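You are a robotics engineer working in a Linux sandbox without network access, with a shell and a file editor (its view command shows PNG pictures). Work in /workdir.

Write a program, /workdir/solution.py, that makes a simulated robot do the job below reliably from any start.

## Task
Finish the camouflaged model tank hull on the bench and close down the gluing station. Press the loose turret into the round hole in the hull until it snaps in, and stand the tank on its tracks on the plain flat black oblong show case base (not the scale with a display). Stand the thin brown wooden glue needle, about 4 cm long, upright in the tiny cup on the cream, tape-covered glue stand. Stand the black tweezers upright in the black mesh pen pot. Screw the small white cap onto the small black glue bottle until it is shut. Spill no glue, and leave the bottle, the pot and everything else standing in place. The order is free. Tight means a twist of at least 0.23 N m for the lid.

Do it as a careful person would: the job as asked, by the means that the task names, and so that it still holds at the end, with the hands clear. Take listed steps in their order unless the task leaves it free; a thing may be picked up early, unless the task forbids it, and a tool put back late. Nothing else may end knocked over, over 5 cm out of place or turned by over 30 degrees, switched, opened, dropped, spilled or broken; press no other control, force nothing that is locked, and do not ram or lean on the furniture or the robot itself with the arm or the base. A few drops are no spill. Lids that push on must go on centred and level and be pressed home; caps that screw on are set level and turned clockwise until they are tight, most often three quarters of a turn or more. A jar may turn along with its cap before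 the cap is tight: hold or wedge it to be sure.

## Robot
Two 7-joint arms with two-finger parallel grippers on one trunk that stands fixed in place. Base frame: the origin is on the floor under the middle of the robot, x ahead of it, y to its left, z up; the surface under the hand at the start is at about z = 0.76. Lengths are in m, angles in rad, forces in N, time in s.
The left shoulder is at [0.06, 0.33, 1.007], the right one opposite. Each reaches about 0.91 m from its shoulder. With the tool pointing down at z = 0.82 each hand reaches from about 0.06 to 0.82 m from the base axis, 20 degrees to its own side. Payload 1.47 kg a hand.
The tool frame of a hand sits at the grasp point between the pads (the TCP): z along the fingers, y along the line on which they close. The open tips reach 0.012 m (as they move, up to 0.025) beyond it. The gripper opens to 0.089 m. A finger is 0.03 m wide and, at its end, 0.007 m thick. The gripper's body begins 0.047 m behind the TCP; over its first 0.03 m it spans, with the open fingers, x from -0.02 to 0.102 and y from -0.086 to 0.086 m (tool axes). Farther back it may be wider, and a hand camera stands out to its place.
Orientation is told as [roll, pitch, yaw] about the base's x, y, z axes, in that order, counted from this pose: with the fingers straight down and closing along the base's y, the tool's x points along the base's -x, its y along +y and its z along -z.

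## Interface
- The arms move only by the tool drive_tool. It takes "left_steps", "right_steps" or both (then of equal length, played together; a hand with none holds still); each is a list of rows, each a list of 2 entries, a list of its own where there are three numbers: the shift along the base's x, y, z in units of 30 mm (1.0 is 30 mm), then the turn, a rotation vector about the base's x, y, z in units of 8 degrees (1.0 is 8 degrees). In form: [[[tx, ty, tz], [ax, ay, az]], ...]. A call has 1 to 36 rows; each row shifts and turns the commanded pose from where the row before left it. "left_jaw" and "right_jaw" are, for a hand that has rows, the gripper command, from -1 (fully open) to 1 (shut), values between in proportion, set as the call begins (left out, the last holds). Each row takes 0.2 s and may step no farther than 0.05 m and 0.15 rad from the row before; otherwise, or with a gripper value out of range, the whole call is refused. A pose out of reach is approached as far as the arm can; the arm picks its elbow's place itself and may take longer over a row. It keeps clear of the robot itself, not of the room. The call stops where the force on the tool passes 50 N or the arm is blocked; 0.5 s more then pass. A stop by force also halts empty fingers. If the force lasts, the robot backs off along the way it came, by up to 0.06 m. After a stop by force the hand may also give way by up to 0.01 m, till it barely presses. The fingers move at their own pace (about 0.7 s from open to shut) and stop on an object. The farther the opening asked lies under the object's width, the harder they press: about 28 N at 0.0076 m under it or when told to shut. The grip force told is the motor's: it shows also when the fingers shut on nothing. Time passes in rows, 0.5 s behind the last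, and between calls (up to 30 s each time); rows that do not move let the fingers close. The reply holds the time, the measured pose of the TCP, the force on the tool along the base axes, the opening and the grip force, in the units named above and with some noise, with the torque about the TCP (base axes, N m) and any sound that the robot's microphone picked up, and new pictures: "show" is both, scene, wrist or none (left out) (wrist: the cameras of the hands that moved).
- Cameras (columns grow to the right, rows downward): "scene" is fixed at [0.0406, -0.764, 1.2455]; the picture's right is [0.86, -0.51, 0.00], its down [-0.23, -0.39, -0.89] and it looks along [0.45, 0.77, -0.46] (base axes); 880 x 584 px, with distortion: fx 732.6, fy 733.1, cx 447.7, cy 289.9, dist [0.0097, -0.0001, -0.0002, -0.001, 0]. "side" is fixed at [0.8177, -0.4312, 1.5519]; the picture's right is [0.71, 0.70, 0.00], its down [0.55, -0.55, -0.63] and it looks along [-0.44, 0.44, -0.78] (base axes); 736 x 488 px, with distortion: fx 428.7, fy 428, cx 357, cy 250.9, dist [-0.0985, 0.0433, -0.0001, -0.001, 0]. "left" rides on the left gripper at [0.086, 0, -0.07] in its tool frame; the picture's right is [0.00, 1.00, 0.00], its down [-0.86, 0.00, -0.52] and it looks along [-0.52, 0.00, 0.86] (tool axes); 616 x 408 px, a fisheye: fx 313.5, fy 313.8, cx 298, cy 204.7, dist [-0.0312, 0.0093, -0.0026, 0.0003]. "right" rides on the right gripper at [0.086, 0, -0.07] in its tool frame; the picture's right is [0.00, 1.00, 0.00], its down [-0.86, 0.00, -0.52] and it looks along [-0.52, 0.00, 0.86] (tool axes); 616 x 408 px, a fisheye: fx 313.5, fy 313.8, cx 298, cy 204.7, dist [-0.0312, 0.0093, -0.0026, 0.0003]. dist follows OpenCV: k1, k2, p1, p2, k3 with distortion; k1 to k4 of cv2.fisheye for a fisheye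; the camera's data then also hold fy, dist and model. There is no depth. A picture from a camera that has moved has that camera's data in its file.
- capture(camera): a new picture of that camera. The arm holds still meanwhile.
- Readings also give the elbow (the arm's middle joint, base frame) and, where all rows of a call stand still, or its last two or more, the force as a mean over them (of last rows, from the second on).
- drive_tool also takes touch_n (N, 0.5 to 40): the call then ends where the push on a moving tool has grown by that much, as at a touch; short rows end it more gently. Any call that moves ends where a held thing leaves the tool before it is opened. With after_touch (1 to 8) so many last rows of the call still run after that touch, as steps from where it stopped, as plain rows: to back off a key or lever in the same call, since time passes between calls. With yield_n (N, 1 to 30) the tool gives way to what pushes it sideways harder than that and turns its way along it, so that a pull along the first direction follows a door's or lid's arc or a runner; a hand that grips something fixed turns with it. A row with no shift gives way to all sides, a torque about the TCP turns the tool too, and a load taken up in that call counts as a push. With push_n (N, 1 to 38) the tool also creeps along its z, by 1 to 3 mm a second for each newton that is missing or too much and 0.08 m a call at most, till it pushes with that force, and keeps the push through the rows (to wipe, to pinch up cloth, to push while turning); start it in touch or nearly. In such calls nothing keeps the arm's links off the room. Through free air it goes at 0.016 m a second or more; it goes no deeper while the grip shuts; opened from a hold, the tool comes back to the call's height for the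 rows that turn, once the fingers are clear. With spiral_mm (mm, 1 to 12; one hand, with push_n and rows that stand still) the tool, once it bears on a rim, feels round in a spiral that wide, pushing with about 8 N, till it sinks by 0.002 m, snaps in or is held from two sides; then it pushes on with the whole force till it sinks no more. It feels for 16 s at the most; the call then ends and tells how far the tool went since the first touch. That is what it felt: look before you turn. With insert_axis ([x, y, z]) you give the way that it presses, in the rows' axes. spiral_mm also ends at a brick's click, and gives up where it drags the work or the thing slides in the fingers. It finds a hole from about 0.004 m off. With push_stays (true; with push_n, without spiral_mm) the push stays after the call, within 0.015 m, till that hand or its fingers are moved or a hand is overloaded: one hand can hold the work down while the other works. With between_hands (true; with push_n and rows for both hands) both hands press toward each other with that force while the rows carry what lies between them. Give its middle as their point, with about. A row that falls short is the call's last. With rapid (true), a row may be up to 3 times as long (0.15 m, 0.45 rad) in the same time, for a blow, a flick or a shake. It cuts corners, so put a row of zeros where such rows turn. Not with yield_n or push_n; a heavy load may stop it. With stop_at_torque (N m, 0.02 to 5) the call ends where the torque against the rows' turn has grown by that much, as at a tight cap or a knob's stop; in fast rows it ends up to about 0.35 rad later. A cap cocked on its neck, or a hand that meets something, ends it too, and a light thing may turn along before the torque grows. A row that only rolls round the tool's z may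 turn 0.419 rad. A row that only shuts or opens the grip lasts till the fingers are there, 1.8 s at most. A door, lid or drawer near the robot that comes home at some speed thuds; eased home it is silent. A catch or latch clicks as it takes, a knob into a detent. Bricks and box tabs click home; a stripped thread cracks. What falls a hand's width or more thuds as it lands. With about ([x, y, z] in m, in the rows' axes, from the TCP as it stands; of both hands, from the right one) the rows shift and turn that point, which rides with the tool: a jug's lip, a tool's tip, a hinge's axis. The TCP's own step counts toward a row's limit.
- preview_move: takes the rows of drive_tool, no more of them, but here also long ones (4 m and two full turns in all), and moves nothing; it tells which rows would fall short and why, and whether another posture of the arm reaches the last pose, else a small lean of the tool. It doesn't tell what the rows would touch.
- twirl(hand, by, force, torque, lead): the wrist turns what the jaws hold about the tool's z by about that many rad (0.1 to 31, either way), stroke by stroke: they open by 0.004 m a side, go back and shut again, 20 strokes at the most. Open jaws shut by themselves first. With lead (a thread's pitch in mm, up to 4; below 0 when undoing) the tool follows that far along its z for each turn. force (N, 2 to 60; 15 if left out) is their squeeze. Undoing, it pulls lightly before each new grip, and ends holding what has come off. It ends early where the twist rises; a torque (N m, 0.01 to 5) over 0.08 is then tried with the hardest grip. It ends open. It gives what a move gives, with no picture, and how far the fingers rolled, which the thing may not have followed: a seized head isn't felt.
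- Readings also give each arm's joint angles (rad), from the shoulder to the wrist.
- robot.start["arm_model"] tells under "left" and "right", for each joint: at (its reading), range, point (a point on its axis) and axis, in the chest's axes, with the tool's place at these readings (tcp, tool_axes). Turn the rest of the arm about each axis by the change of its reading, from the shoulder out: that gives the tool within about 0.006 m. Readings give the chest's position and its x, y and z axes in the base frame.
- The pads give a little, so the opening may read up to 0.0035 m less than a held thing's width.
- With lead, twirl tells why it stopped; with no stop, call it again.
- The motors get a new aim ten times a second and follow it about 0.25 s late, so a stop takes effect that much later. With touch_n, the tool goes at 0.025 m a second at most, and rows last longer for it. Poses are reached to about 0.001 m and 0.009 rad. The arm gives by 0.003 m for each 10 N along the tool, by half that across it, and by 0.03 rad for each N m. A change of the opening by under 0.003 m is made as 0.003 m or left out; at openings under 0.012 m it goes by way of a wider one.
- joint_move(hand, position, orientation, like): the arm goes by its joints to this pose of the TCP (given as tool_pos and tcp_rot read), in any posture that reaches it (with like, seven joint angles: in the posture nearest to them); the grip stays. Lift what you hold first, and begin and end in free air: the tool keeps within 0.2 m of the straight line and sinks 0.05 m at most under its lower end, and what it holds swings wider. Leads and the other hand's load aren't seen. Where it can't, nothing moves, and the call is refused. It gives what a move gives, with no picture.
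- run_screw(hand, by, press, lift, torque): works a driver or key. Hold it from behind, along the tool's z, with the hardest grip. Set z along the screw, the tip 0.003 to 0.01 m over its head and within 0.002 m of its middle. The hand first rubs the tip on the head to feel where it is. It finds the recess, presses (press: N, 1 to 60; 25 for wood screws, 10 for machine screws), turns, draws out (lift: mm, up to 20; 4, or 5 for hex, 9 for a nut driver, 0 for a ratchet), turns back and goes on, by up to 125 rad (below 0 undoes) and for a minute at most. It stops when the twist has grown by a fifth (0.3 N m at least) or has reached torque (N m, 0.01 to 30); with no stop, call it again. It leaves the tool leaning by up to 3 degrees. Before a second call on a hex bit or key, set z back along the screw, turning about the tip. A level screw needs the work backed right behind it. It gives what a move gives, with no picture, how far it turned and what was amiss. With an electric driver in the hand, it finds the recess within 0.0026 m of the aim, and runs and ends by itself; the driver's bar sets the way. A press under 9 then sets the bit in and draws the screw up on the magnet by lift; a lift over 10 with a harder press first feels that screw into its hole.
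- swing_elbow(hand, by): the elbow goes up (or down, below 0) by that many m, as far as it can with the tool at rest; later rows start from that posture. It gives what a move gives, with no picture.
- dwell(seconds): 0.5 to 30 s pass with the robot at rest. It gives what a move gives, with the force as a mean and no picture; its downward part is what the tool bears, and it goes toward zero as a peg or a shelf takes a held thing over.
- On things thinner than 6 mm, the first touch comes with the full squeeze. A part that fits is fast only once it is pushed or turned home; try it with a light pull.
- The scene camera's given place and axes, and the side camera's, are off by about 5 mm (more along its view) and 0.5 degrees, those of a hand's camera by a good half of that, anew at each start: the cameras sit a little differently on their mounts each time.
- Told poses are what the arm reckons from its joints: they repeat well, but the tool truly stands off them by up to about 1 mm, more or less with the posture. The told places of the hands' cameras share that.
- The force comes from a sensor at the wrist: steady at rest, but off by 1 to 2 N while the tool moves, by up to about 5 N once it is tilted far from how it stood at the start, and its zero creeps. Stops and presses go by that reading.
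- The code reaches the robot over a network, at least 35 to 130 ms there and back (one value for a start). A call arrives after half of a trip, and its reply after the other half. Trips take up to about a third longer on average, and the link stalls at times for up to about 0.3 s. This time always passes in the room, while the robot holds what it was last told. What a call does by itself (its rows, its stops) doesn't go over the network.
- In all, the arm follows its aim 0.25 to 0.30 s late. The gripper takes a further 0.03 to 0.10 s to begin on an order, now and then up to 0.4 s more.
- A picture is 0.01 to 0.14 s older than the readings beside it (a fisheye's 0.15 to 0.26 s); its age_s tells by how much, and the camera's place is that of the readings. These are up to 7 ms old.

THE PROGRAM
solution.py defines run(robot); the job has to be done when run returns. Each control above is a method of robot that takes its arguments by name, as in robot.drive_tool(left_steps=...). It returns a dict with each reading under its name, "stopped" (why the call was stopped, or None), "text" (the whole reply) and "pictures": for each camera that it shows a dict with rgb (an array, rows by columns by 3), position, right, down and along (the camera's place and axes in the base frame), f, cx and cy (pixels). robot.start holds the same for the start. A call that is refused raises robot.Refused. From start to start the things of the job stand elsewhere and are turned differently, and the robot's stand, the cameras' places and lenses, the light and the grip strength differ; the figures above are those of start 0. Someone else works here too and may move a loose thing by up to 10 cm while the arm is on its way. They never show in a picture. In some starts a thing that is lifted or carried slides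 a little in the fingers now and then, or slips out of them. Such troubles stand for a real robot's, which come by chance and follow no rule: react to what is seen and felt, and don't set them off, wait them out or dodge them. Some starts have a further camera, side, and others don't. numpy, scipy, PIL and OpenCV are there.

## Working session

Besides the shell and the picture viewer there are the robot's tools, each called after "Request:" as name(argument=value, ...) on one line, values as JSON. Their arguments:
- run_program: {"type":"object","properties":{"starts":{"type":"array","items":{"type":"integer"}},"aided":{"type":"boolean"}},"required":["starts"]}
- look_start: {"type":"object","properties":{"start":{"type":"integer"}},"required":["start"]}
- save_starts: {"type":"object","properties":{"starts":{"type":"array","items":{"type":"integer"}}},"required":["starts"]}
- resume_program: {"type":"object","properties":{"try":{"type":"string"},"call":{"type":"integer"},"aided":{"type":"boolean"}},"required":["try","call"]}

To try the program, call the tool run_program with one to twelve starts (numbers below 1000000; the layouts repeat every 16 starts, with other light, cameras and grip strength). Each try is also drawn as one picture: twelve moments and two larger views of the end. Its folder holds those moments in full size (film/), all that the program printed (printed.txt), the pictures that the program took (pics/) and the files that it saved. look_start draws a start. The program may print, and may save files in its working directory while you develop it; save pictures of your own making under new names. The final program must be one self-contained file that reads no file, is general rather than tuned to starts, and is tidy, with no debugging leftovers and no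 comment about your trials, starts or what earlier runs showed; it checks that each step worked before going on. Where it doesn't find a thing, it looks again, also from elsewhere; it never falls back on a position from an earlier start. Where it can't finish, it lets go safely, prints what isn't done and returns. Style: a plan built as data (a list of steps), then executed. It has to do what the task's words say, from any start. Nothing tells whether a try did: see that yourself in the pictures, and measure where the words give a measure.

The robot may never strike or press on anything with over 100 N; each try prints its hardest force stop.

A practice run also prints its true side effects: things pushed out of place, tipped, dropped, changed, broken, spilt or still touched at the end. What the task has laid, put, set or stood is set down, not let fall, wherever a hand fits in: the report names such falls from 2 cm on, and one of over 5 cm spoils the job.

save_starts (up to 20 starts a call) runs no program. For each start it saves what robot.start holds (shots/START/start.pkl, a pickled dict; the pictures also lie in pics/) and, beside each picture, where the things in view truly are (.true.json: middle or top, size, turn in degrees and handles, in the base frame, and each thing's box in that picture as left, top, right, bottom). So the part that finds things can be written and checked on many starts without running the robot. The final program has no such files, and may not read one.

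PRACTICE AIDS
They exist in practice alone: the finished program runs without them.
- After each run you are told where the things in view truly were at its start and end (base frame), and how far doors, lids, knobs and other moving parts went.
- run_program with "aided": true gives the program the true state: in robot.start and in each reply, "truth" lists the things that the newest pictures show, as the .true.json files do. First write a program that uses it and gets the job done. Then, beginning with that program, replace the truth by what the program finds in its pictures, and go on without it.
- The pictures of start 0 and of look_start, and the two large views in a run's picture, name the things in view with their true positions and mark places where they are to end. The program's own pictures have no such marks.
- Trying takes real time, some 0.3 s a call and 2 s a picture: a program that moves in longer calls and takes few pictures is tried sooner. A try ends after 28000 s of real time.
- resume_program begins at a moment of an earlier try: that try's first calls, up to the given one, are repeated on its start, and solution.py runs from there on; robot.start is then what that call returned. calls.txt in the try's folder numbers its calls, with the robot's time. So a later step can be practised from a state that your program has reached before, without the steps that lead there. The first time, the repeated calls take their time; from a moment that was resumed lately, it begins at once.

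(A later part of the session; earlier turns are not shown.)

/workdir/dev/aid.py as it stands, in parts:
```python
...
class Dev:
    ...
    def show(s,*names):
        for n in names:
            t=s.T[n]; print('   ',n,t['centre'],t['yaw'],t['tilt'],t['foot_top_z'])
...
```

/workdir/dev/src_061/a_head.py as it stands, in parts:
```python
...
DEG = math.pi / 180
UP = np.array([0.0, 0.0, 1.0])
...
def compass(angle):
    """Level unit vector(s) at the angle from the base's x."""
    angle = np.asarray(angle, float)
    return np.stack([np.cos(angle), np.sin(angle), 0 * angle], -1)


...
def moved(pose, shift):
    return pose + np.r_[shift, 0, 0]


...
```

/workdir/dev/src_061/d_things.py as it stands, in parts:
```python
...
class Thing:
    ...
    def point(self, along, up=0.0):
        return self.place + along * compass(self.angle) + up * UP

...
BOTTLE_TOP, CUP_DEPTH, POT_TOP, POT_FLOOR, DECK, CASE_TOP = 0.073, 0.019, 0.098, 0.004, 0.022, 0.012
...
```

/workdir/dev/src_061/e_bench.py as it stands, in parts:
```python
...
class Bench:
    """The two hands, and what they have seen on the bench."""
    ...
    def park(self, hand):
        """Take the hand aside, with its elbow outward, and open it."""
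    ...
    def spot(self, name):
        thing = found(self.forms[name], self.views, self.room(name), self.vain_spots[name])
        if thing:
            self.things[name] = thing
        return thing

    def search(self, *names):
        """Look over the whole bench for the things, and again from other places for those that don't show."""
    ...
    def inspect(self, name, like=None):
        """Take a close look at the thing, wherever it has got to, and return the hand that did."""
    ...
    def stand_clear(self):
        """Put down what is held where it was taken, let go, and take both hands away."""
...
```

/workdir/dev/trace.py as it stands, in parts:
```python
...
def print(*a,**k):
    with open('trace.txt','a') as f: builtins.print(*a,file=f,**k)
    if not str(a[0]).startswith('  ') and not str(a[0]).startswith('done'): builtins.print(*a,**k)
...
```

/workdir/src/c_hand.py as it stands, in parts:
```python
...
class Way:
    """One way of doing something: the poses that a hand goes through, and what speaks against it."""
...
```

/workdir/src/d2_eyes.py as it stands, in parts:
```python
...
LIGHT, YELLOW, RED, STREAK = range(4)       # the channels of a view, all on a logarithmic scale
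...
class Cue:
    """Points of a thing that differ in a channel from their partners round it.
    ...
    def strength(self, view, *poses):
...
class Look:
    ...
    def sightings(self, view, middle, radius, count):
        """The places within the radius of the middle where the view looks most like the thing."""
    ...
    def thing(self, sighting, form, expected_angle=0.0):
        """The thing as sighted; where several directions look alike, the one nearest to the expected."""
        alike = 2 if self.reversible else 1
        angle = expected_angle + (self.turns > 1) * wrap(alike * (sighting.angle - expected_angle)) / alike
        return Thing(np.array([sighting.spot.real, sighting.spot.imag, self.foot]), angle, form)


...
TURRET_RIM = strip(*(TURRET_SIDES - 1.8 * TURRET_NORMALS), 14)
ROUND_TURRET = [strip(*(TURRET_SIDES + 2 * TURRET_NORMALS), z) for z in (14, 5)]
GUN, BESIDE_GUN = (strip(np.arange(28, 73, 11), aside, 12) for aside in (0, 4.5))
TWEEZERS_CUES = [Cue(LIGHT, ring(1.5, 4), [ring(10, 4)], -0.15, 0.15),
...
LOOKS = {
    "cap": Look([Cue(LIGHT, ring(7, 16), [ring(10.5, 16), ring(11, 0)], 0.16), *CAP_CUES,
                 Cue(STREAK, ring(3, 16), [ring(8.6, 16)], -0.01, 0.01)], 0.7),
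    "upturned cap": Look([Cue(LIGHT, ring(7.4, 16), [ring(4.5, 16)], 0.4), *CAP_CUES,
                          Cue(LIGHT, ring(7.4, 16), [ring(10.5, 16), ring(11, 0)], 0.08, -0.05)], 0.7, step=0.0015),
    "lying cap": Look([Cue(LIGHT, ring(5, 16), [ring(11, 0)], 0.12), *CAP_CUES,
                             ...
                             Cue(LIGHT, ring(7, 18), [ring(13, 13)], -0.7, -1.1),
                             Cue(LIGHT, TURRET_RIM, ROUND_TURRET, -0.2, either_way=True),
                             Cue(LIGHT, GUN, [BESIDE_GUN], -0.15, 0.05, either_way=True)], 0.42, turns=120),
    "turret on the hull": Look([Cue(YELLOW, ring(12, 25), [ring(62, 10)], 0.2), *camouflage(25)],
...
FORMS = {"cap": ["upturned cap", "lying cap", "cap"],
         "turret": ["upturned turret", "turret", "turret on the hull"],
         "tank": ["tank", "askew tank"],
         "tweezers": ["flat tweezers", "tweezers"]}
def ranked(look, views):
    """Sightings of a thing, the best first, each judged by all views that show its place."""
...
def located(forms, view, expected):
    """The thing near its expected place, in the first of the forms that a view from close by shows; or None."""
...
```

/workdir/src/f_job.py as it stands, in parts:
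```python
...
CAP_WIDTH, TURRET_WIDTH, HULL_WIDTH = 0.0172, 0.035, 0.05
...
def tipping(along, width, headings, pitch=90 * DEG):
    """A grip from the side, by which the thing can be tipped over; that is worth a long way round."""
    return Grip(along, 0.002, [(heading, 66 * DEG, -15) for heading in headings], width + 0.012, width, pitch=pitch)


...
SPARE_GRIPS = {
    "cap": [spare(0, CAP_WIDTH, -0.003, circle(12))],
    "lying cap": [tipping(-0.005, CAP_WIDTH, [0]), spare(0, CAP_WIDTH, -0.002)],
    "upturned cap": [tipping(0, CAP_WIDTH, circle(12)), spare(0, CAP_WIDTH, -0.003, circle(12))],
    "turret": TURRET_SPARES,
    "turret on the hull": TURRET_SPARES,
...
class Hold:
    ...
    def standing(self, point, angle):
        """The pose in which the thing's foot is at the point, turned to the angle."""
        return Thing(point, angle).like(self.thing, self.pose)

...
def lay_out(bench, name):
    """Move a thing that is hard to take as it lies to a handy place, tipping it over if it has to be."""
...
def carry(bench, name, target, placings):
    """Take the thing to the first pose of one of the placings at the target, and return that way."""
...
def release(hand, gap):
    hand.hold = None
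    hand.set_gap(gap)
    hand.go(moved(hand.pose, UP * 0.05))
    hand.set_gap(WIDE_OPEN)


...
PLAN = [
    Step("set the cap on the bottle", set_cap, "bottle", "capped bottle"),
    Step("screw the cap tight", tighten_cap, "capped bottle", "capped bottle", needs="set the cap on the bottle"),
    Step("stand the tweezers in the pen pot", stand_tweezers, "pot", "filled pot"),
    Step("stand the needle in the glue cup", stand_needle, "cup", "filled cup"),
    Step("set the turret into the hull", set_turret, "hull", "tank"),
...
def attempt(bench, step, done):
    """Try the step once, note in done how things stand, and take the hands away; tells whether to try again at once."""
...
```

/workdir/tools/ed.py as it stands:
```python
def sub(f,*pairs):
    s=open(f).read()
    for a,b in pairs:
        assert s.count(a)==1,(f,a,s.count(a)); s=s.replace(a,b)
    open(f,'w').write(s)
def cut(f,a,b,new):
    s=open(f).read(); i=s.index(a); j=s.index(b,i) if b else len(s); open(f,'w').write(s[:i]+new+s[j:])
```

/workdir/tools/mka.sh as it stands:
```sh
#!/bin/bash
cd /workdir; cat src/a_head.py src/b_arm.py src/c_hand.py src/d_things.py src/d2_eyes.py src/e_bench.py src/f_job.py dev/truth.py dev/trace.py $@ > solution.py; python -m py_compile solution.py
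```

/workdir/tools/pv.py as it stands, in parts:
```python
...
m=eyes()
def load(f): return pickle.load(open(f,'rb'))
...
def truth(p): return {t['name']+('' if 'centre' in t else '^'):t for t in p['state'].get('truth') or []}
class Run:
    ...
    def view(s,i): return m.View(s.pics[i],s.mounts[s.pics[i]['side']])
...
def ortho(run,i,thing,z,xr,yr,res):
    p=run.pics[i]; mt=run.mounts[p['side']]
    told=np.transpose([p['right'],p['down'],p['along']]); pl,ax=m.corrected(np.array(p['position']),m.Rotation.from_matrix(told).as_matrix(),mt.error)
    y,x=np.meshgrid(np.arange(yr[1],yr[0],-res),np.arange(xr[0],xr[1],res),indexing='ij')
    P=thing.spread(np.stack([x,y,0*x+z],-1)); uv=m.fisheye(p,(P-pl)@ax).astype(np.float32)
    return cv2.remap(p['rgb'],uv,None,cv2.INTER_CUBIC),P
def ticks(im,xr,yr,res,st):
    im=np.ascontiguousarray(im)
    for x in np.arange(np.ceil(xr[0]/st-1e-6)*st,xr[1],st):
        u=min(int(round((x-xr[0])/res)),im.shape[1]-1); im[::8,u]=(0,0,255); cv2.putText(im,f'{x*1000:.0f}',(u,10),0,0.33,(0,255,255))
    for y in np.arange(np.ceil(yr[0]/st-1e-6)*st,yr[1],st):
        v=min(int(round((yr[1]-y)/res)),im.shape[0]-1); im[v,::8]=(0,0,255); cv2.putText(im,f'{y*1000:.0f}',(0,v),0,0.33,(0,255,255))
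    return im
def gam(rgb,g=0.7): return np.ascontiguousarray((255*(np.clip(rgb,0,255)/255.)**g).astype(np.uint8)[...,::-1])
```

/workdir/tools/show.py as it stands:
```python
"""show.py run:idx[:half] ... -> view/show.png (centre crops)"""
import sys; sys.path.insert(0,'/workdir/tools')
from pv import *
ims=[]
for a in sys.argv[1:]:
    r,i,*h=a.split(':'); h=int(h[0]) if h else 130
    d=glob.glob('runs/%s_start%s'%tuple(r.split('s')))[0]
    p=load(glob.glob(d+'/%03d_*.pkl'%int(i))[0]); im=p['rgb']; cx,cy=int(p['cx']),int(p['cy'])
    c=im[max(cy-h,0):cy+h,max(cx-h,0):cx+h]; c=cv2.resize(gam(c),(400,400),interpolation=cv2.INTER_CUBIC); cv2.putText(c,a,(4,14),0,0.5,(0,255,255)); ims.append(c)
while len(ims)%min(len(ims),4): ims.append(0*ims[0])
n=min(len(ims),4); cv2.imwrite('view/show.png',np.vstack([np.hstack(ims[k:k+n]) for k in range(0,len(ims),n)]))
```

View /workdir/view/show.png

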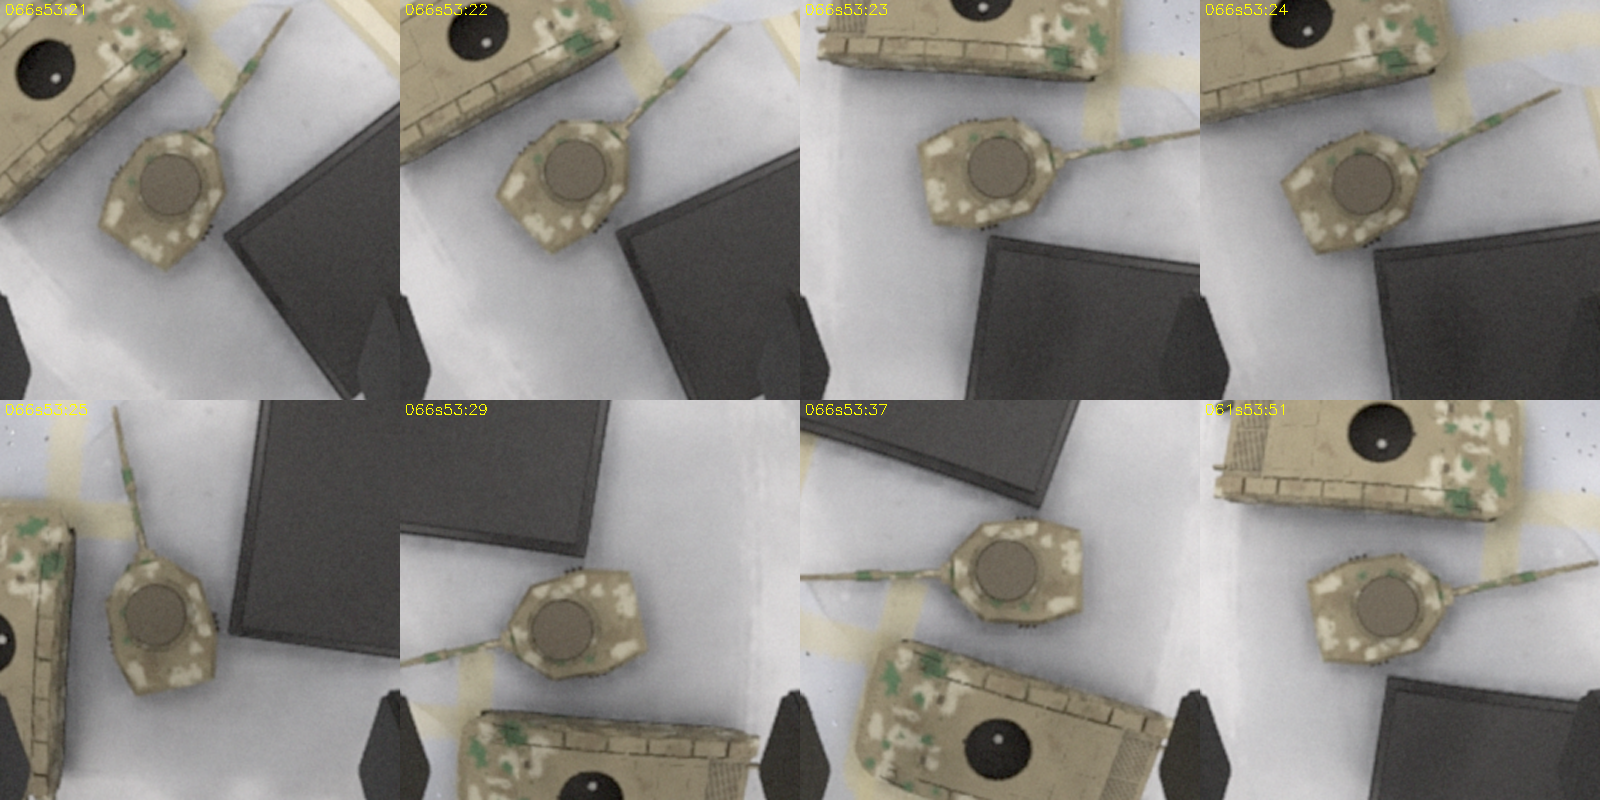

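```bash
cd /workdir; grep -c "located.*upturned turret 0" runs/*/trace.txt | grep -v ":0"; grep -c "located.* turret on the hull 0" runs/*/trace.txt | grep -v ":0"; cat tools/evc.py; ls /tmp/*.pkl; df -h /workdir | tail -1
```

```text
runs/061_start53/trace.txt:50
runs/066_start53/trace.txt:62
"""evc.py [names]: close-up sightings against the truth"""
from pv import *
from multiprocessing import Pool
from dataclasses import replace
def fix(n,t):
    if t is None: return t
    if n=='needle': return m.Thing(t.point(-0.01125),t.angle)
    if n=='curing box': return m.Thing(t.spread(np.array([0.055,-0.065,0])),t.angle)
    if n=='cup': return m.Thing(t.place+[0.0021,-0.0003,0],0)
    return t
names=sys.argv[1].split(',') if len(sys.argv)>1 else ['cap','bottle','capped bottle','turret','hull','tank','tank on its base','case','tweezers','pot','filled pot','needle','cup','filled cup']
CONFUSE={'bottle':'capped bottle','capped bottle':'bottle','hull':'tank','tank':'hull','filled pot':'pot','filled cup':'cup','tank on its base':'case'}
def close(r,n):
    if n=='tank on its base': return [(i,r.true(i,'case')) for i in r.closeups('tank') if r.true(i,'tank').place[2]>0.765]
    if n=='tank': return [(i,r.true(i,n)) for i in r.closeups('tank') if r.true(i,n).place[2]<0.765]
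    if 'bottle' in n: return [(i,r.true(i,'bottle')) for i in r.closeups('bottle') if (n!='bottle')==bool(r.true(i,'cap') and r.true(i,'cap').place[2]>0.8)]
    return [(i,fix(n,r.true(i,n))) for i in r.closeups(n)]
def one(path):
    r=Run(path); out={n:[] for n in names}; neg={n:[] for n in names}
    for n in names:
        for wrong,nn in ((0,n),(1,CONFUSE.get(n))):
            for i,t in close(r,nn) if nn else []:
                L=m.LOOKS[n]; c=complex(*t.place[:2]); S=L.sightings(r.view(i),c+0.002,0.025,3)
                if wrong: neg[n].append(S[0].score if S else 0); continue
                if not S: out[n].append((0,np.nan,np.nan,np.nan,np.nan,np.nan,0,path[5:].replace('_start','s')+':%d'%i)); continue
                s=S[0]; d=s.spot-c; own=d*np.exp(-1j*t.angle); p=r.pics[i]; hd=np.array(p['down']); cam=d/-complex(*hd[:2])
                da=m.wrap(s.angle-t.angle) if not L.reversible else m.wrap(2*(s.angle-t.angle))/2
                alt=[x.score for x in S[1:] if abs(x.spot-s.spot)>0.012 or np.cos(x.angle-s.angle)<0.5 and not L.reversible]
                out[n].append((s.score,own.real*1e3,own.imag*1e3,np.degrees(da)*(L.turns>1 and 'filled' not in n),cam.real*1e3,cam.imag*1e3,max(alt,default=0),path[5:].replace('_start','s')+':%d'%i))
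    return out,neg
if __name__=='__main__':
    res=Pool(2).map(one,runs(os.environ.get('RUNS','runs/03[015]_start*')))
    for n in names:
        rows=[x for o,_ in res for x in o[n]]; a=np.array([x[:7] for x in rows],float); neg=[x for _,g in res for x in g[n]]
        e=np.hypot(a[:,1],a[:,2]); k=a[:,0].argmin(); j=np.nanargmax(e)
        print('%-13s n%2d min %.2f (%s) med %.2f alt-gap %.2f (%s) neg %.2f | own %s sd %s | hand %s sd %s | max %.1f (%s) %.0f deg'%(n,len(a),a[k,0],rows[k][7],np.median(a[:,0]),(a[:,0]-a[:,6]).min(),rows[(a[:,0]-a[:,6]).argmin()][7],max(neg,default=0),np.round(np.nanmean(a[:,1:4],0),1),np.round(np.nanstd(a[:,1:4],0),1),np.round(np.nanmean(a[:,4:6],0),1),np.round(np.nanstd(a[:,4:6],0),1),e[j],rows[j][7],np.nanmax(abs(a[:,3]))))
/tmp/tankset.pkl
/dev/vda        252G  6.7G   75G   9% /
```

```bash
cd /workdir; grep -l "upturned turret 0" runs/*/*.txt | tr '\n' ' '; ls runs | sed -n '/^04/,$p' | tr '\n' ' '; grep -h "upturned turret 0" runs/0[45]*/*.txt | head -20
```

```text
runs/061_start53/trace.txt runs/066_start53/trace.txt 040_start25 041_start26 041_start27 041_start28 041_start29 042_start22 042_start23 042_start25 042_start29 043_start23 044_start18 044_start19 044_start20 044_start24 045_start30 045_start31 046_start31 047_start31 048_start31 048_start32 048_start33 048_start34 048_start35 048_start36 049_start36 050_start36 051_start33 052_start33 053_start32 053_start34 053_start36 053_start37 053_start38 053_start39 054_start40 054_start41 054_start42 054_start43 054_start44 054_start45 054_start46 054_start47 054_start48 054_start49 055_start46 056_start46 057_start46 058_start46 059_start36 060_start36 061_start50 061_start51 061_start52 061_start53 061_start54 061_start55 061_start56 061_start57 061_start58 061_start59 061_start60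 061_start61 062_start5 063_start5 064_start5 065_start0 066_start53 
```

```bash
cd /workdir; export OMP_NUM_THREADS=1; cat > /tmp/t3.py <<'E'
import sys; sys.path.insert(0,'/workdir/tools')
from pv import *
for d in sorted(glob.glob('runs/04[0-6]*')):
    out=[]
    for f in sorted(glob.glob(d+'/*_v.pkl')):
        p=load(f); t=truth(p).get('model turret')
        if t and t['tilt']>20: out.append((int(os.path.basename(f)[:3]),t['tilt'],round(float(np.hypot(*(np.array(p['position'])-t['centre'])[:2])),2),round(p['position'][2],2)))
    if out: print(d,out)
E
python3 /tmp/t3.py
```

```text
runs/046_start31 [(34, 180, 0.08, np.float64(1.08)), (35, 180, 0.0, np.float64(0.93)), (36, 180, 0.0, np.float64(0.93)), (37, 180, 0.03, np.float64(0.93)), (38, 180, 0.1, np.float64(1.08)), (39, 180, 0.0, np.float64(0.93)), (40, 180, 0.0, np.float64(0.93))]
```

```bash
cd /workdir; export OMP_NUM_THREADS=1; grep -v "reach () " runs/046_start31/trace.txt | sed 's/  */ /g' | cut -c1-170 | tail -42; python3 tools/show.py 046s31:35 046s31:36 046s31:39 046s31:40 061s53:55 061s53:56 061s53:52 061s53:53
```

```text
setback needle the fingers shut to 0.0000 m, which is not the needle
 reach ('tweezers',) right [ 0.281 -0.2653 0.8261] [270. 31.] -> cost 0.0 cpu 0.3 t 261
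 located [24] tweezers 0.90 [ 0.2804 -0.3007] -85 err [2.4 0.3] -0.1
 handy cpu 1.2 [(4.6, 0.34, -0.33, -85), (4.7, 0.36, -0.45, -85), (5.0, 0.34, -0.33, 95), (6.2, 0.25, 0.0, -85), (6.2, 0.47, -0.09, 230), (6.2, 0.25, 0.0, 95)]
 reach ('tweezers',) right [ 0.2771 -0.2629 0.8261] [-85. 31.] -> [ 0.2772 -0.2636 0.7891] [-85. 35.] cost 5.2 cpu 7.0 t 277
 located [25] tweezers 0.94 [ 0.2805 -0.3011] -85 err [ 2.5 -0.1] -0.1
 touch True [ 0.2786 -0.2649 0.7891] [-85. 36.] aim z 0.7851 F [-0.2 0.6 1.4] gap 0.0109
 shut right 0.0035 [ 0.2786 -0.265 0.789 ] [-85. 36.] F [-0.4 0.3 0.8]
 touch True [ 0.3366 -0.2938 0.7891] [-85. 36.] aim z 0.7745 F [-0.8 0.6 0.7] gap 0.0035
LAID tweezers [ 0.34 -0.33 0.76] -85
REST tweezers None
 reach ('turret',) left [0.6107 0.3047 0.8301] [270. 31.] -> cost 0.0 cpu 0.3 t 307
 [27 t=307] black tweezers: [0.278, -0.301, 0.764] -85.0 -> [0.337, -0.33, 0.764] -86.0 tilt 0
 located [27] turret 0.93 [0.6101 0.2677] -179 err [-0.9 0.3] -0.4
 handy cpu 1.2 [(3.7, 0.69, 0.33, -89), (4.0, 0.42, 0.21, 91), (4.1, 0.42, 0.21, -134), (4.3, 0.63, 0.06, -89), (4.4, 0.69, 0.33, -44), (4.4, 0.63, 0.06, -44)]
 reach ('turret',) left [0.5721 0.2673 0.8301] [ 1. 31.] -> [0.5551 0.2671 0.7852] [1. 0.] cost 4.0 cpu 1.7 t 321
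 located [28] turret 0.95 [0.6111 0.267 ] -179 err [ 0.1 -0.4] -0.4
 touch True [0.5554 0.2658 0.7892] [0. 0.] aim z 0.7812 F [0.1 0.6 1.6] gap 0.0113
 shut left 0.0027 [0.5553 0.2658 0.7911] [0. 0.] F [0. 0.3 0.9]
 touch True [0.6918 0.2754 0.7867] [90. 1.] aim z 0.7696 F [0.5 0.1 0.6] gap 0.0027
LAID turret [0.691 0.331 0.76 ] -89
 [29 t=350] model turret: [0.585, 0.267, 0.773] -89.0 -> [0.691, 0.305, 0.769] 1.0 tilt 0
REST turret {'centre': [0.691, 0.305, 0.769], 'size': [0.036, 0.105, 0.018], 'yaw': 1.0, 'tilt': 0, 'foot_top_z': [0.76, 0.778]}
 reach ('turret',) left [0.6533 0.3313 0.8261] [ 0. 31.] -> cost 0.0 cpu 0.2 t 366
 located [32] turret 0.99 [0.6917 0.3293] -90 err [ 1.1 -1.7] -0.9
 handy cpu 1.2 [(2.8, 0.69, 0.33, -90), (3.4, 0.69, 0.33, -45), (4.9, 0.69, 0.08, -90), (4.9, 0.69, 0.08, 90), (5.0, 0.69, 0.27, -90), (5.0, 0.69, 0.27, 90)]
 reach ('turret',) left [0.6918 0.2913 0.8301] [90. 31.] -> [0.6917 0.3143 0.7898] [90. 66.] cost 0.3 cpu 0.8 t 386
 located [33] turret 0.99 [0.692 0.3304] -90 err [ 1.5 -0.6] -0.8
 touch False [0.6921 0.3157 0.7908] [90. 65.] aim z 0.7898 F [1. 0.2 0.6] gap 0.0456
 shut left 0.0343 [0.6918 0.3155 0.7908] [90. 65.] F [0.7 0. 0.6]
 touch True [0.6698 0.3508 0.8026] [135. -43.] aim z 0.7786 F [0.6 0.4 0.3] gap 0.0343
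LAID turret [0.691 0.33 0.76 ] 135
 [34 t=416] model turret: [0.691, 0.305, 0.769] 1.0 -> [0.669, 0.375, 0.769] 24.0 tilt 180
REST turret {'centre': [0.669, 0.375, 0.769], 'size': [0.036, 0.105, 0.018], 'yaw': 24.0, 'tilt': 180, 'foot_top_z': [0.76, 0.778]}
 handy cpu 0.4 [(4.3, 0.69, 0.33, 270), (6.3, 0.69, 0.08, 225), (6.4, 0.69, 0.08, 180), (6.5, 0.69, 0.08, 450), (6.7, 0.68, 0.44, 270), (6.8, 0.69, 0.08, 270)]
 reach ('turret',) left [0.6605 0.3834 0.8261] [315. 31.] -> [0.6903 0.3539 0.7812] [315. 0.] cost 4.0 cpu 3.4 t 444
 touch True [0.69 0.3551 0.7942] [-45. 0.] aim z 0.7772 F [0.1 0.3 0.8] gap 0.0421
 shut left 0.0195 [0.6903 0.3543 0.7988] [-45. 0.] F [-0.1 0.6 0.8]
 touch True [0.6911 0.3336 0.7986] [90. 0.] aim z 0.7723 F [0.3 0.4 0.9] gap 0.0195
LAID turret [0.691 0.33 0.76 ] 270
 [38 t=471] model turret: [0.669, 0.375, 0.769] 24.0 -> [0.681, 0.303, 0.769] 157.0 tilt 180
REST turret {'centre': [0.681, 0.303, 0.769], 'size': [0.036, 0.105, 0.018], 'yaw': 157.0, 'tilt': 180, 'foot_top_z': [0.76, 0.778]}
```

View /workdir/view/show.png

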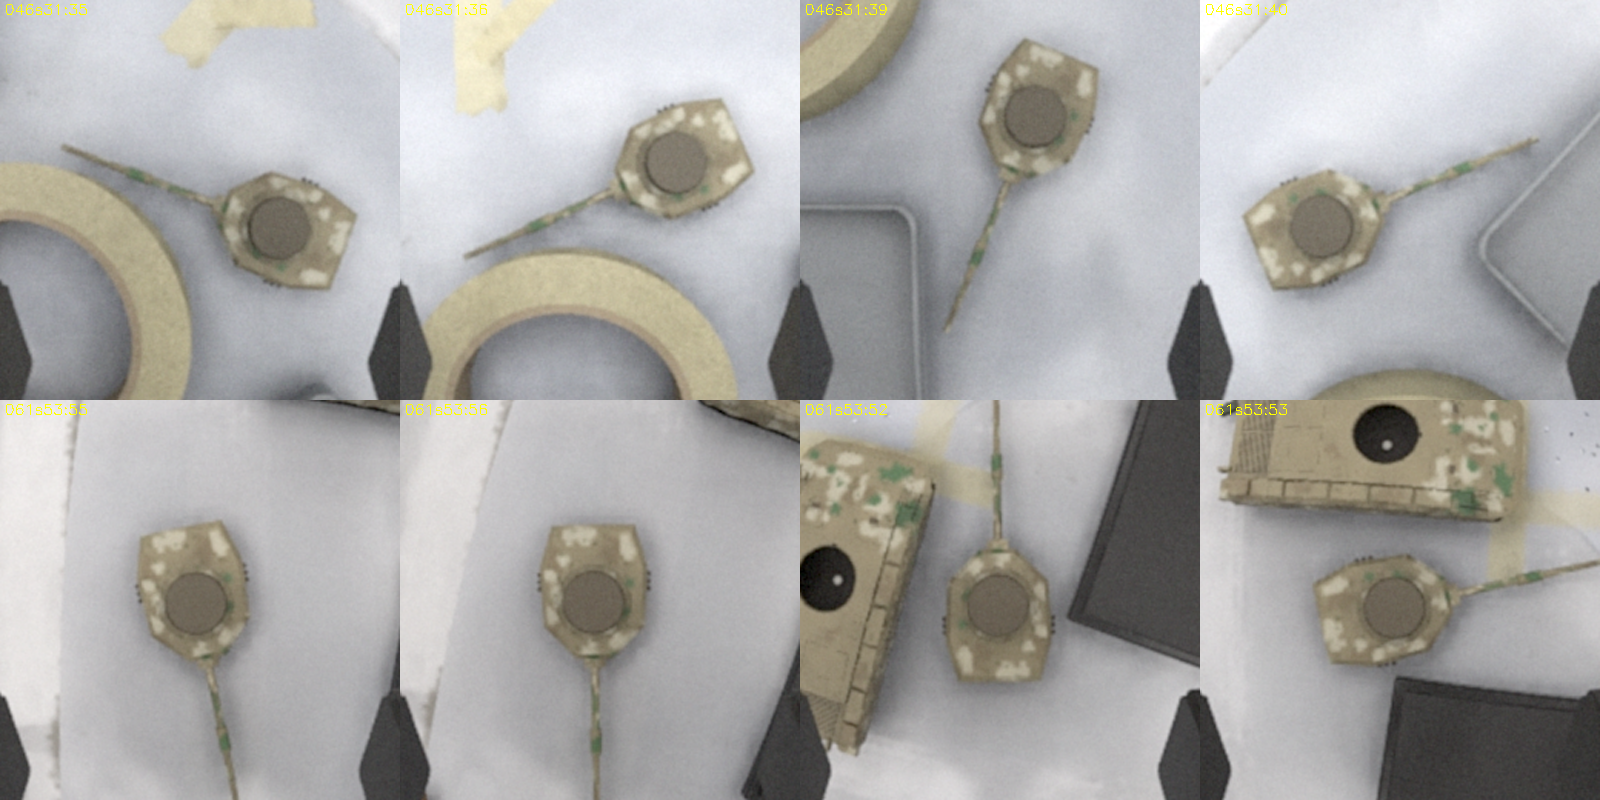

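```bash
cd /workdir; export OMP_NUM_THREADS=1; cat > /tmp/t4.py <<'E'
import sys; sys.path.insert(0,'/workdir/tools')
from pv import *
L=m.LOOKS['upturned turret']; ims=[]
xr,yr,res=(-0.03,0.026),(-0.024,0.024),0.0001
for path,i,c in (('runs/061_start53',56,0.4683+0.1995j),('runs/061_start53',53,0.3883+0.158j),('runs/046_start31',39,0.691+0.33j)):
    r=Run(path); s=L.sightings(r.view(i),c,0.03,3)[0]; t=L.thing(s,'x'); print(s)
    im,_=ortho(r,i,t,0.013,xr,yr,res); ims.append(ticks(gam(im,0.8),xr,yr,res,0.005))
cv2.imwrite('view/show.png',np.hstack(ims))
E
python3 /tmp/t4.py
```

```text
Sighting(score=0.5714764117969388, spot=np.complex128(0.46792001871566197+0.19900355752006368j), angle=1.6851966012260915)
Sighting(score=0.6699725694670822, spot=np.complex128(0.38833648030063034+0.15788923947294822j), angle=4.137962485327347)
Sighting(score=0.8279177550271805, spot=np.complex128(0.6913193001303619+0.3284281266123374j), angle=4.2792035577208845)
```

View /workdir/view/show.png

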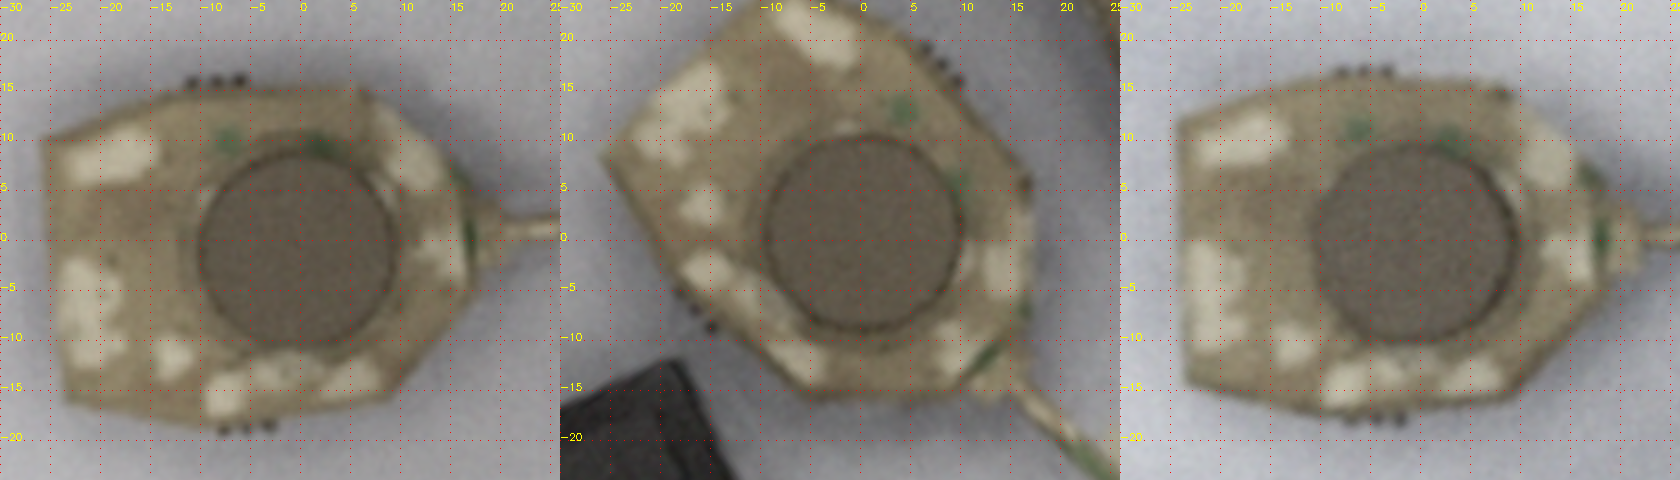

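```bash
cd /workdir; export OMP_NUM_THREADS=1; python3 - <<'E'
import sys; sys.path.insert(0,'tools')
from ed import sub
sub('src/d2_eyes.py',('''GUN, BESIDE_GUN =''','''UNDER_PATCHES = np.c_[[-21, -18.5, -21, -13, -8, 5, 14.5, 13], [-4, 10, -8, -10.5, -14, -13, -1, 8], [13] * 8] / 1000
UNDER_GROUND = np.c_[[-15, -18, -14, -13, -12, 12, 12.5, -10], [-1, 3, -5, 3, 6, -7, -6, 12], [13] * 8] / 1000
GUN, BESIDE_GUN ='''),
('''                             Cue(LIGHT, TURRET_RIM, ROUND_TURRET, -0.2, either_way=True),
                             Cue(LIGHT, GUN, [BESIDE_GUN], -0.15, 0.05, either_way=True)], 0.42, turns=120),''',
'''                             Cue(LIGHT, TURRET_RIM, ROUND_TURRET, -0.2, 0.2, either_way=True),
                             Cue(LIGHT, GUN, [BESIDE_GUN], -0.15, 0.15, either_way=True),
                             Cue(YELLOW, UNDER_PATCHES, [], 0.12),
                             Cue(LIGHT, UNDER_PATCHES, [UNDER_GROUND], 0.22)], 0.42, turns=120),'''))
E
cat > /tmp/t5.py <<'E'
import sys; sys.path.insert(0,'/workdir/tools')
from pv import *
L=m.LOOKS['upturned turret']
for path,ii,c in (('runs/061_start53',[51,52,53,54],0.3883+0.158j),('runs/061_start53',[55,56,57,58,59,60,66,67],0.4683+0.1995j),('runs/046_start31',[35,36],0.68+0.35j),('runs/046_start31',[39,40],0.691+0.33j)):
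    r=Run(path)
    for i in ii:
        v=r.view(i); S=L.sightings(v,c,0.03,3); s=S[0]
        print(i,'%.2f %.4f %.4f %.0f'%(s.score,s.spot.real,s.spot.imag,s.angle/m.DEG),[round(x.score,2) for x in S[1:]],np.round([q.strength(v,np.array([s.spot]),np.array([s.angle]),L.foot)[0] for q in L.cues],2))
r=Run('runs/061_start53'); V=[r.view(i) for i in range(41,51)]
for f in m.FORMS['turret']: print(f,[(round(s.score,2),np.round(s.spot,3),round(s.angle/m.DEG)) for s in m.ranked(m.LOOKS[f],V)[:3]])
neg=[]
for path in sorted(glob.glob('runs/061_start5[0-9]'))[:6]:
    r=Run(path)
    for line in open(path+'/trace.txt'):
        w=line.replace('[',' ').replace(']',' ').split()
        if w[:1]==['located'] and w[2] in('turret','tank','hull') and w[3][0] in '01':
            S=L.sightings(r.view(int(w[1])),complex(float(w[4]),float(w[5])),0.03,3); neg.append(S[0].score if S else 0)
print('neg',np.round(sorted(neg)[-5:],2),len(neg))
E
python3 /tmp/t5.py
```

```text
51 0.74 0.3881 0.1575 191 [] [0.88 1.   0.99 1.   0.85 1.   1.   0.99]
52 0.64 0.3885 0.1579 192 [] [0.82 1.   1.   1.   0.79 1.   1.   0.98]
53 0.72 0.3883 0.1576 191 [] [0.89 1.   1.   1.   0.8  0.98 1.   1.  ]
54 0.70 0.3888 0.1582 192 [] [0.84 1.   1.   1.   0.88 1.   1.   0.94]
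55 0.71 0.4688 0.1994 101 [] [0.93 1.   1.   1.   0.82 1.   1.   0.91]
56 0.69 0.4684 0.1993 101 [] [0.97 1.   1.   1.   0.81 0.93 1.   0.94]
57 0.73 0.4700 0.1993 100 [] [0.98 1.   1.   1.   0.84 0.95 1.   0.92]
58 0.68 0.4699 0.1994 98 [] [0.91 1.   1.   1.   0.84 0.87 1.   0.91]
59 0.56 0.4693 0.1998 100 [] [0.85 1.   1.   1.   0.8  0.84 1.   0.84]
60 0.69 0.4691 0.2003 101 [] [0.82 1.   1.   1.   0.83 0.96 1.   1.  ]
66 0.65 0.4701 0.2002 101 [] [0.84 1.   1.   1.   0.82 0.94 1.   0.99]
67 0.73 0.4690 0.2015 100 [] [0.88 1.   1.   1.   0.86 1.   1.   0.98]
35 0.78 0.6782 0.3520 112 [0.17] [0.95 1.   1.   1.   0.9  0.88 1.   0.95]
36 0.69 0.6786 0.3528 112 [] [0.84 1.   1.   1.   0.9  0.94 1.   0.97]
39 0.83 0.6912 0.3284 245 [] [0.88 1.   0.99 1.   0.98 0.97 1.   1.  ]
40 0.85 0.6912 0.3278 246 [0.18] [0.92 1.   1.   1.   0.96 0.96 1.   1.  ]
upturned turret [(np.float64(0.65), np.complex128(0.387+0.157j), 192)]
turret [(np.float64(0.63), np.complex128(0.385+0.156j), 193), (np.float64(0.61), np.complex128(0.385+0.163j), 192), (np.float64(0.46), np.complex128(0.228+0.384j), 84)]
turret on the hull [(np.float64(0.08), np.complex128(0.242+0.294j), 68), (np.float64(0.07), np.complex128(0.415+0.027j), 65), (np.float64(0.05), np.complex128(0.388+0.116j), 48)]
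neg [0 0 0 0 0] 43
```

```bash
cd /workdir; cat > dev/e28.py <<'E'
def run(robot):
    bench, done = Bench(robot), set()
    bench.search("curing box", "bottle", "pot", "case", "hull", "cup", "turret")
    def go(step):
        for _ in range(4):
            if not attempt(bench, step, done): break
    keep=SPARE_GRIPS["turret"]
    try:
        bench.park(bench.inspect("turret")); lay_out(bench,"turret"); bench.stand_clear()
        SPARE_GRIPS["turret"]=[tipping(-0.002, TURRET_WIDTH, [math.pi], 108 * DEG)]
        bench.park(bench.inspect("turret")); lay_out(bench,"turret"); bench.stand_clear()
    except Setback as e: print('setup',e); bench.stand_clear()
    SPARE_GRIPS["turret"]=keep
    print('UPTURNED')
    go(PLAN[4]); go(PLAN[5])
    def placings(hand, hold, case):
        side=compass(case.angle+math.pi/2); side*=np.sign(side@(hold.thing.place-case.place))
        poses = [hold.standing(case.point(0, CASE_TOP)+side*0.047, case.angle + turned+0.25) for turned in (0, math.pi)]
        return [Way(hand, [moved(pose, UP * 0.016), pose], hold.grip.width) for pose in poses]
    try:
        way=carry(bench,"tank","case",placings); way.hand.go(moved(way.poses[1],UP*0.004)); release(way.hand,0.06)
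    except Setback as e: print('setup',e)
    bench.stand_clear(); print('ASKEW')
    go(PLAN[6]); print(done)
E
tools/mka.sh dev/e28.py
```

```text
(no output)
```

Request:
run_program(starts=[50,51,52])

```text
start 50: the program ran to its end; ended at 683 s after 461 calls; force stops 0; side effects: none; picture: runs/067_start50/film.png
truly, at the start (base frame, m): model tank hull middle [0.396, 0.051, 0.771], turned -95.0 degrees; case top [0.304, 0.191, 0.772], turned 77.0 degrees; glue needle middle [0.323, 0.125, 0.762], turned -90.0 degrees; glue cup top [0.381, -0.041, 0.779], turned -90.0 degrees; black tweezers middle [0.342, -0.275, 0.764], turned -17.0 degrees; pen pot top [0.607, -0.259, 0.764], turned 80.0 degrees; lens glue bottle middle [0.489, 0.08, 0.796], turned 86.0 degrees; show case middle [0.304, 0.191, 0.766], turned 77.0 degrees; clear backing film middle [0.338, -0.196, 0.76], its own corners [[0.321, -0.174, 0.76], [0.334, -0.223, 0.76], [0.355, -0.217, 0.76], [0.342, -0.169, 0.76]], 100% lying open; holographic foil sheet middle [0.395, -0.141, 0.76], its own corners [[0.332, -0.114, 0.76], [0.349, -0.192, 0.765], [0.458, -0.168, 0.76], [0.441, -0.09, 0.76]], 100% lying open; used foil sheet middle [0.41, -0.212, 0.76], its own corners [[0.359, -0.193, 0.76], [0.373, -0.251, 0.76], [0.46, -0.231, 0.76], [0.447, -0.172, 0.76]], 100% lying open; model road wheel middle [0.28, -0.216, 0.762], turned 22.0 degrees; black tweezers leaf middle [0.335, -0.269, 0.764], turned to -0.0 degrees (shut 0.0, open 2.0); model road wheel middle [0.266, -0.218, 0.762], turned 50.0 degrees; curing box power switch middle [0.545, -0.365, 0.866], turned to 8.0 degrees (shut 8.0, open -8.0); model road wheel middle [0.434, -0.08, 0.766], turned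 83.0 degrees
truly, at the end (base frame, m): model tank hull middle [0.308, 0.186, 0.783], turned -102.0 degrees; case top [0.304, 0.192, 0.772], turned 77.0 degrees; glue needle middle [0.357, 0.124, 0.762], turned 37.0 degrees; glue cup top [0.381, -0.041, 0.779], turned -90.0 degrees; black tweezers middle [0.342, -0.275, 0.764], turned -17.0 degrees; pen pot top [0.607, -0.259, 0.764], turned 80.0 degrees; lens glue bottle middle [0.489, 0.08, 0.796], turned 86.0 degrees; curing box start button middle [0.545, -0.49, 0.867], slid to -0.0 (shut 0.0, open 0.004); curing box power switch middle [0.545, -0.365, 0.866], turned to 8.0 degrees (shut 8.0, open -8.0); nearly empty bag of model parts middle [0.375, 0.354, 0.765]; black tweezers leaf middle [0.335, -0.269, 0.764], turned to -0.0 degrees (shut 0.0, open 2.0); curing box cord middle [0.417, -0.623, 0.775]; model turret middle [0.278, 0.193, 0.797], turned -103.0 degrees; curing box middle [0.6, -0.43, 0.812], turned -90.0 degrees; curing box drawer middle [0.549, -0.43, 0.782], slid to 0.0 (shut 0.0, open 0.15); model road wheel middle [0.266, -0.218, 0.762], turned 50.0 degrees
truly, parts that move: black tweezers leaf turns from 0 (shut) to 2 (open) degrees: -0 at the start, -0 to -0 on the way, -0 at the end; curing box power switch turns from 8 (shut) to -8 (open) degrees: 8 at the start, 8 to 8 on the way, 8 at the end; curing box start button slides from 0 (shut) to 4 (open) mm: -0 at the start, -0 to -0 on the way, -0 at the end; zero button slides from 0 (shut) to 4 (open) mm: -0 at the start, -0 to -0 on the way, -0 at the end; count button slides from 0 (shut) to 5 (open) mm: -0 at the start, -0 to -0 on the way, -0 at the end; bench scale tare button slides from 0 (shut) to 2 (open) mm: -0 at the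 start, -0 to -0 on the way, -0 at the end; curing box drawer slides from 0 (shut) to 150 (open) mm: 0 at the start, 0 to 0 on the way, 0 at the end; fume fan switch turns from 8 (shut) to -8 (open) degrees: 8 at the start, 8 to 8 on the way, 8 at the end
UPTURNED
ASKEW
setback, stand the tank on the show case base: the tank slipped out of the fingers
setback, stand the tank on the show case base: no tank on its base is to be seen
{'press the turret home', 'stand the tank on the show case base', 'set the turret into the hull'}

start 51: the program ran to its end; ended at 714 s after 431 calls; force stops 0; side effects: none; picture: runs/067_start51/film.png
truly, at the start (base frame, m): model tank hull middle [0.365, 0.127, 0.771], turned 93.0 degrees; case top [0.33, 0.22, 0.772], turned -90.0 degrees; glue needle middle [0.273, 0.125, 0.762], turned -90.0 degrees; glue cup top [0.331, -0.041, 0.779], turned -90.0 degrees; black tweezers middle [0.227, -0.122, 0.764], turned 82.0 degrees; pen pot top [0.651, -0.196, 0.764], turned -66.0 degrees; lens glue bottle middle [0.438, -0.199, 0.796], turned -17.0 degrees; lid middle [0.48, -0.22, 0.768], turned -90.0 degrees; curing box power switch middle [0.495, -0.365, 0.866], turned to 8.0 degrees (shut 8.0, open -8.0); model road wheel middle [0.384, -0.08, 0.766], turned 83.0 degrees; model stowage box middle [0.384, -0.069, 0.766], turned 85.0 degrees; model road wheel middle [0.396, -0.058, 0.766], turned 87.0 degrees; small parts tin middle [0.38, -0.066, 0.769], turned -90.0 degrees; model stowage box middle [0.383, -0.06, 0.766], turned 5.0 degrees; model hatch middle [0.374, -0.061, 0.765], turned 7.0 degrees; model hatch middle [0.388, -0.052, 0.765], turned -83.0 degrees
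truly, at the end (base frame, m): model tank hull middle [0.325, 0.214, 0.783], turned 90.0 degrees; case top [0.33, 0.221, 0.772], turned -90.0 degrees; glue needle middle [0.273, 0.125, 0.762], turned -90.0 degrees; glue cup top [0.331, -0.041, 0.779], turned -90.0 degrees; black tweezers middle [0.227, -0.122, 0.764], turned 82.0 degrees; pen pot top [0.651, -0.196, 0.764], turned -66.0 degrees; lens glue bottle middle [0.438, -0.199, 0.796], turned -17.0 degrees; curing box start button middle [0.495, -0.49, 0.867], slid to -0.0 (shut 0.0, open 0.004); curing box power switch middle [0.495, -0.365, 0.866], turned to 8.0 degrees (shut 8.0, open -8.0); nearly empty bag of model parts middle [0.325, 0.354, 0.765]; curing box middle [0.55, -0.43, 0.812], turned -90.0 degrees; curing box drawer middle [0.499, -0.43, 0.782], slid to 0.0 (shut 0.0, open 0.15); model turret middle [0.356, 0.214, 0.796], turned 89.0 degrees; curing box cord middle [0.367, -0.624, 0.775]; dusting brush middle [0.462, 0.345, 0.765], turned -86.0 degrees; inspection card middle [0.49, 0.52, 0.76], turned -97.0 degrees
truly, parts that move: curing box power switch turns from 8 (shut) to -8 (open) degrees: 8 at the start, 8 to 8 on the way, 8 at the end; curing box start button slides from 0 (shut) to 4 (open) mm: -0 at the start, -0 to -0 on the way, -0 at the end; zero button slides from 0 (shut) to 4 (open) mm: -0 at the start, -0 to -0 on the way, -0 at the end; count button slides from 0 (shut) to 5 (open) mm: -0 at the start, -0 to -0 on the way, -0 at the end; curing box drawer slides from 0 (shut) to 150 (open) mm: 0 at the start, 0 to 0 on the way, 0 at the end; fume fan switch turns from 8 (shut) to -8 (open) degrees: 8 at the start, 8 to 8 on the way, 8 at the end; fan rotor turns from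 0 (shut) to 360 (open) degrees: 0 at the start, 0 to 0 on the way, 0 at the end; black tweezers leaf turns from 0 (shut) to 2 (open) degrees: -0 at the start, -0 to -0 on the way, -0 at the end
UPTURNED
setback, set the turret into the hull: no arm can get there
ASKEW
{'press the turret home', 'stand the tank on the show case base', 'set the turret into the hull'}

start 52: the program ran to its end; ended at 646 s after 443 calls; force stops 0; side effects: turret tipped; picture: runs/067_start52/film.png
truly, at the start (base frame, m): model tank hull middle [0.409, 0.103, 0.771], turned 19.0 degrees; case top [0.38, 0.22, 0.772], turned -90.0 degrees; glue needle middle [0.323, 0.125, 0.762], turned -90.0 degrees; glue cup top [0.381, -0.041, 0.779], turned -90.0 degrees; black tweezers middle [0.317, -0.26, 0.764], turned 174.0 degrees; pen pot top [0.637, -0.195, 0.764], turned -162.0 degrees; lens glue bottle middle [0.544, -0.172, 0.796], turned -138.0 degrees; curing box power switch middle [0.545, -0.365, 0.866], turned to 8.0 degrees (shut 8.0, open -8.0); show case middle [0.38, 0.22, 0.766], turned -90.0 degrees; used foil sheet middle [0.41, -0.212, 0.76], its own corners [[0.359, -0.193, 0.76], [0.373, -0.251, 0.76], [0.46, -0.231, 0.76], [0.447, -0.172, 0.76]], 100% lying open; holographic foil sheet middle [0.395, -0.141, 0.76], its own corners [[0.332, -0.115, 0.76], [0.349, -0.192, 0.765], [0.458, -0.168, 0.76], [0.441, -0.09, 0.76]], 100% lying open; lid middle [0.53, -0.22, 0.768], turned -90.0 degrees; model road wheel middle [0.434, -0.08, 0.766], turned 83.0 degrees; model stowage box middle [0.455, 0.03, 0.761], turned 20.0 degrees; clear backing film middle [0.338, -0.196, 0.76], its own corners [[0.321, -0.174, 0.76], [0.334, -0.223,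 0.76], [0.355, -0.217, 0.76], [0.342, -0.169, 0.76]], 100% lying open; model stowage box middle [0.415, -0.069, 0.766], turned -61.0 degrees
truly, at the end (base frame, m): model tank hull middle [0.386, 0.218, 0.779], turned -92.0 degrees; case top [0.375, 0.256, 0.772], turned -85.0 degrees; glue needle middle [0.323, 0.125, 0.762], turned -90.0 degrees; glue cup top [0.381, -0.041, 0.779], turned -90.0 degrees; black tweezers middle [0.317, -0.26, 0.764], turned 174.0 degrees; pen pot top [0.637, -0.195, 0.764], turned -162.0 degrees; lens glue bottle middle [0.544, -0.172, 0.796], turned -138.0 degrees; curing box start button middle [0.545, -0.49, 0.867], slid to -0.0 (shut 0.0, open 0.004); curing box power switch middle [0.545, -0.365, 0.866], turned to 8.0 degrees (shut 8.0, open -8.0); nearly empty bag of model parts middle [0.375, 0.354, 0.765]; black tweezers leaf middle [0.325, -0.265, 0.764], turned to -0.0 degrees (shut 0.0, open 2.0); model turret middle [0.356, 0.218, 0.798], turned -79.0 degrees; show case middle [0.375, 0.256, 0.766], turned -85.0 degrees; curing box cord middle [0.417, -0.624, 0.775]; curing box middle [0.6, -0.43, 0.812], turned -90.0 degrees; curing box drawer middle [0.549, -0.43, 0.782], slid to 0.0 (shut 0.0, open 0.15)
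truly, parts that move: curing box power switch turns from 8 (shut) to -8 (open) degrees: 8 at the start, 8 to 8 on the way, 8 at the end; curing box start button slides from 0 (shut) to 4 (open) mm: -0 at the start, -0 to -0 on the way, -0 at the end; zero button slides from 0 (shut) to 4 (open) mm: -0 at the start, -0 to -0 on the way, -0 at the end; count button slides from 0 (shut) to 5 (open) mm: -0 at the start, -0 to -0 on the way, -0 at the end; black tweezers leaf turns from 0 (shut) to 2 (open) degrees: -0 at the start, -0 to -0 on the way, -0 at the end; curing box drawer slides from 0 (shut) to 150 (open) mm: 0 at the start, 0 to 0 on the way, 0 at the end; fume fan switch turns from 8 (shut) to -8 (open) degrees: 8 at the start, 8 to 8 on the way, 8 at the end; fan rotor turns from 0 (shut) to 360 (open) degrees: 0 at the start, 0 to 0 on the way, 0 at the end
UPTURNED
ASKEW
setback, stand the tank on the show case base: the tank slipped out of the fingers
setback, stand the tank on the show case base: no tank on its base is to be seen
setback, stand the tank on the show case base: nowhere to be seen: tank
set()
```

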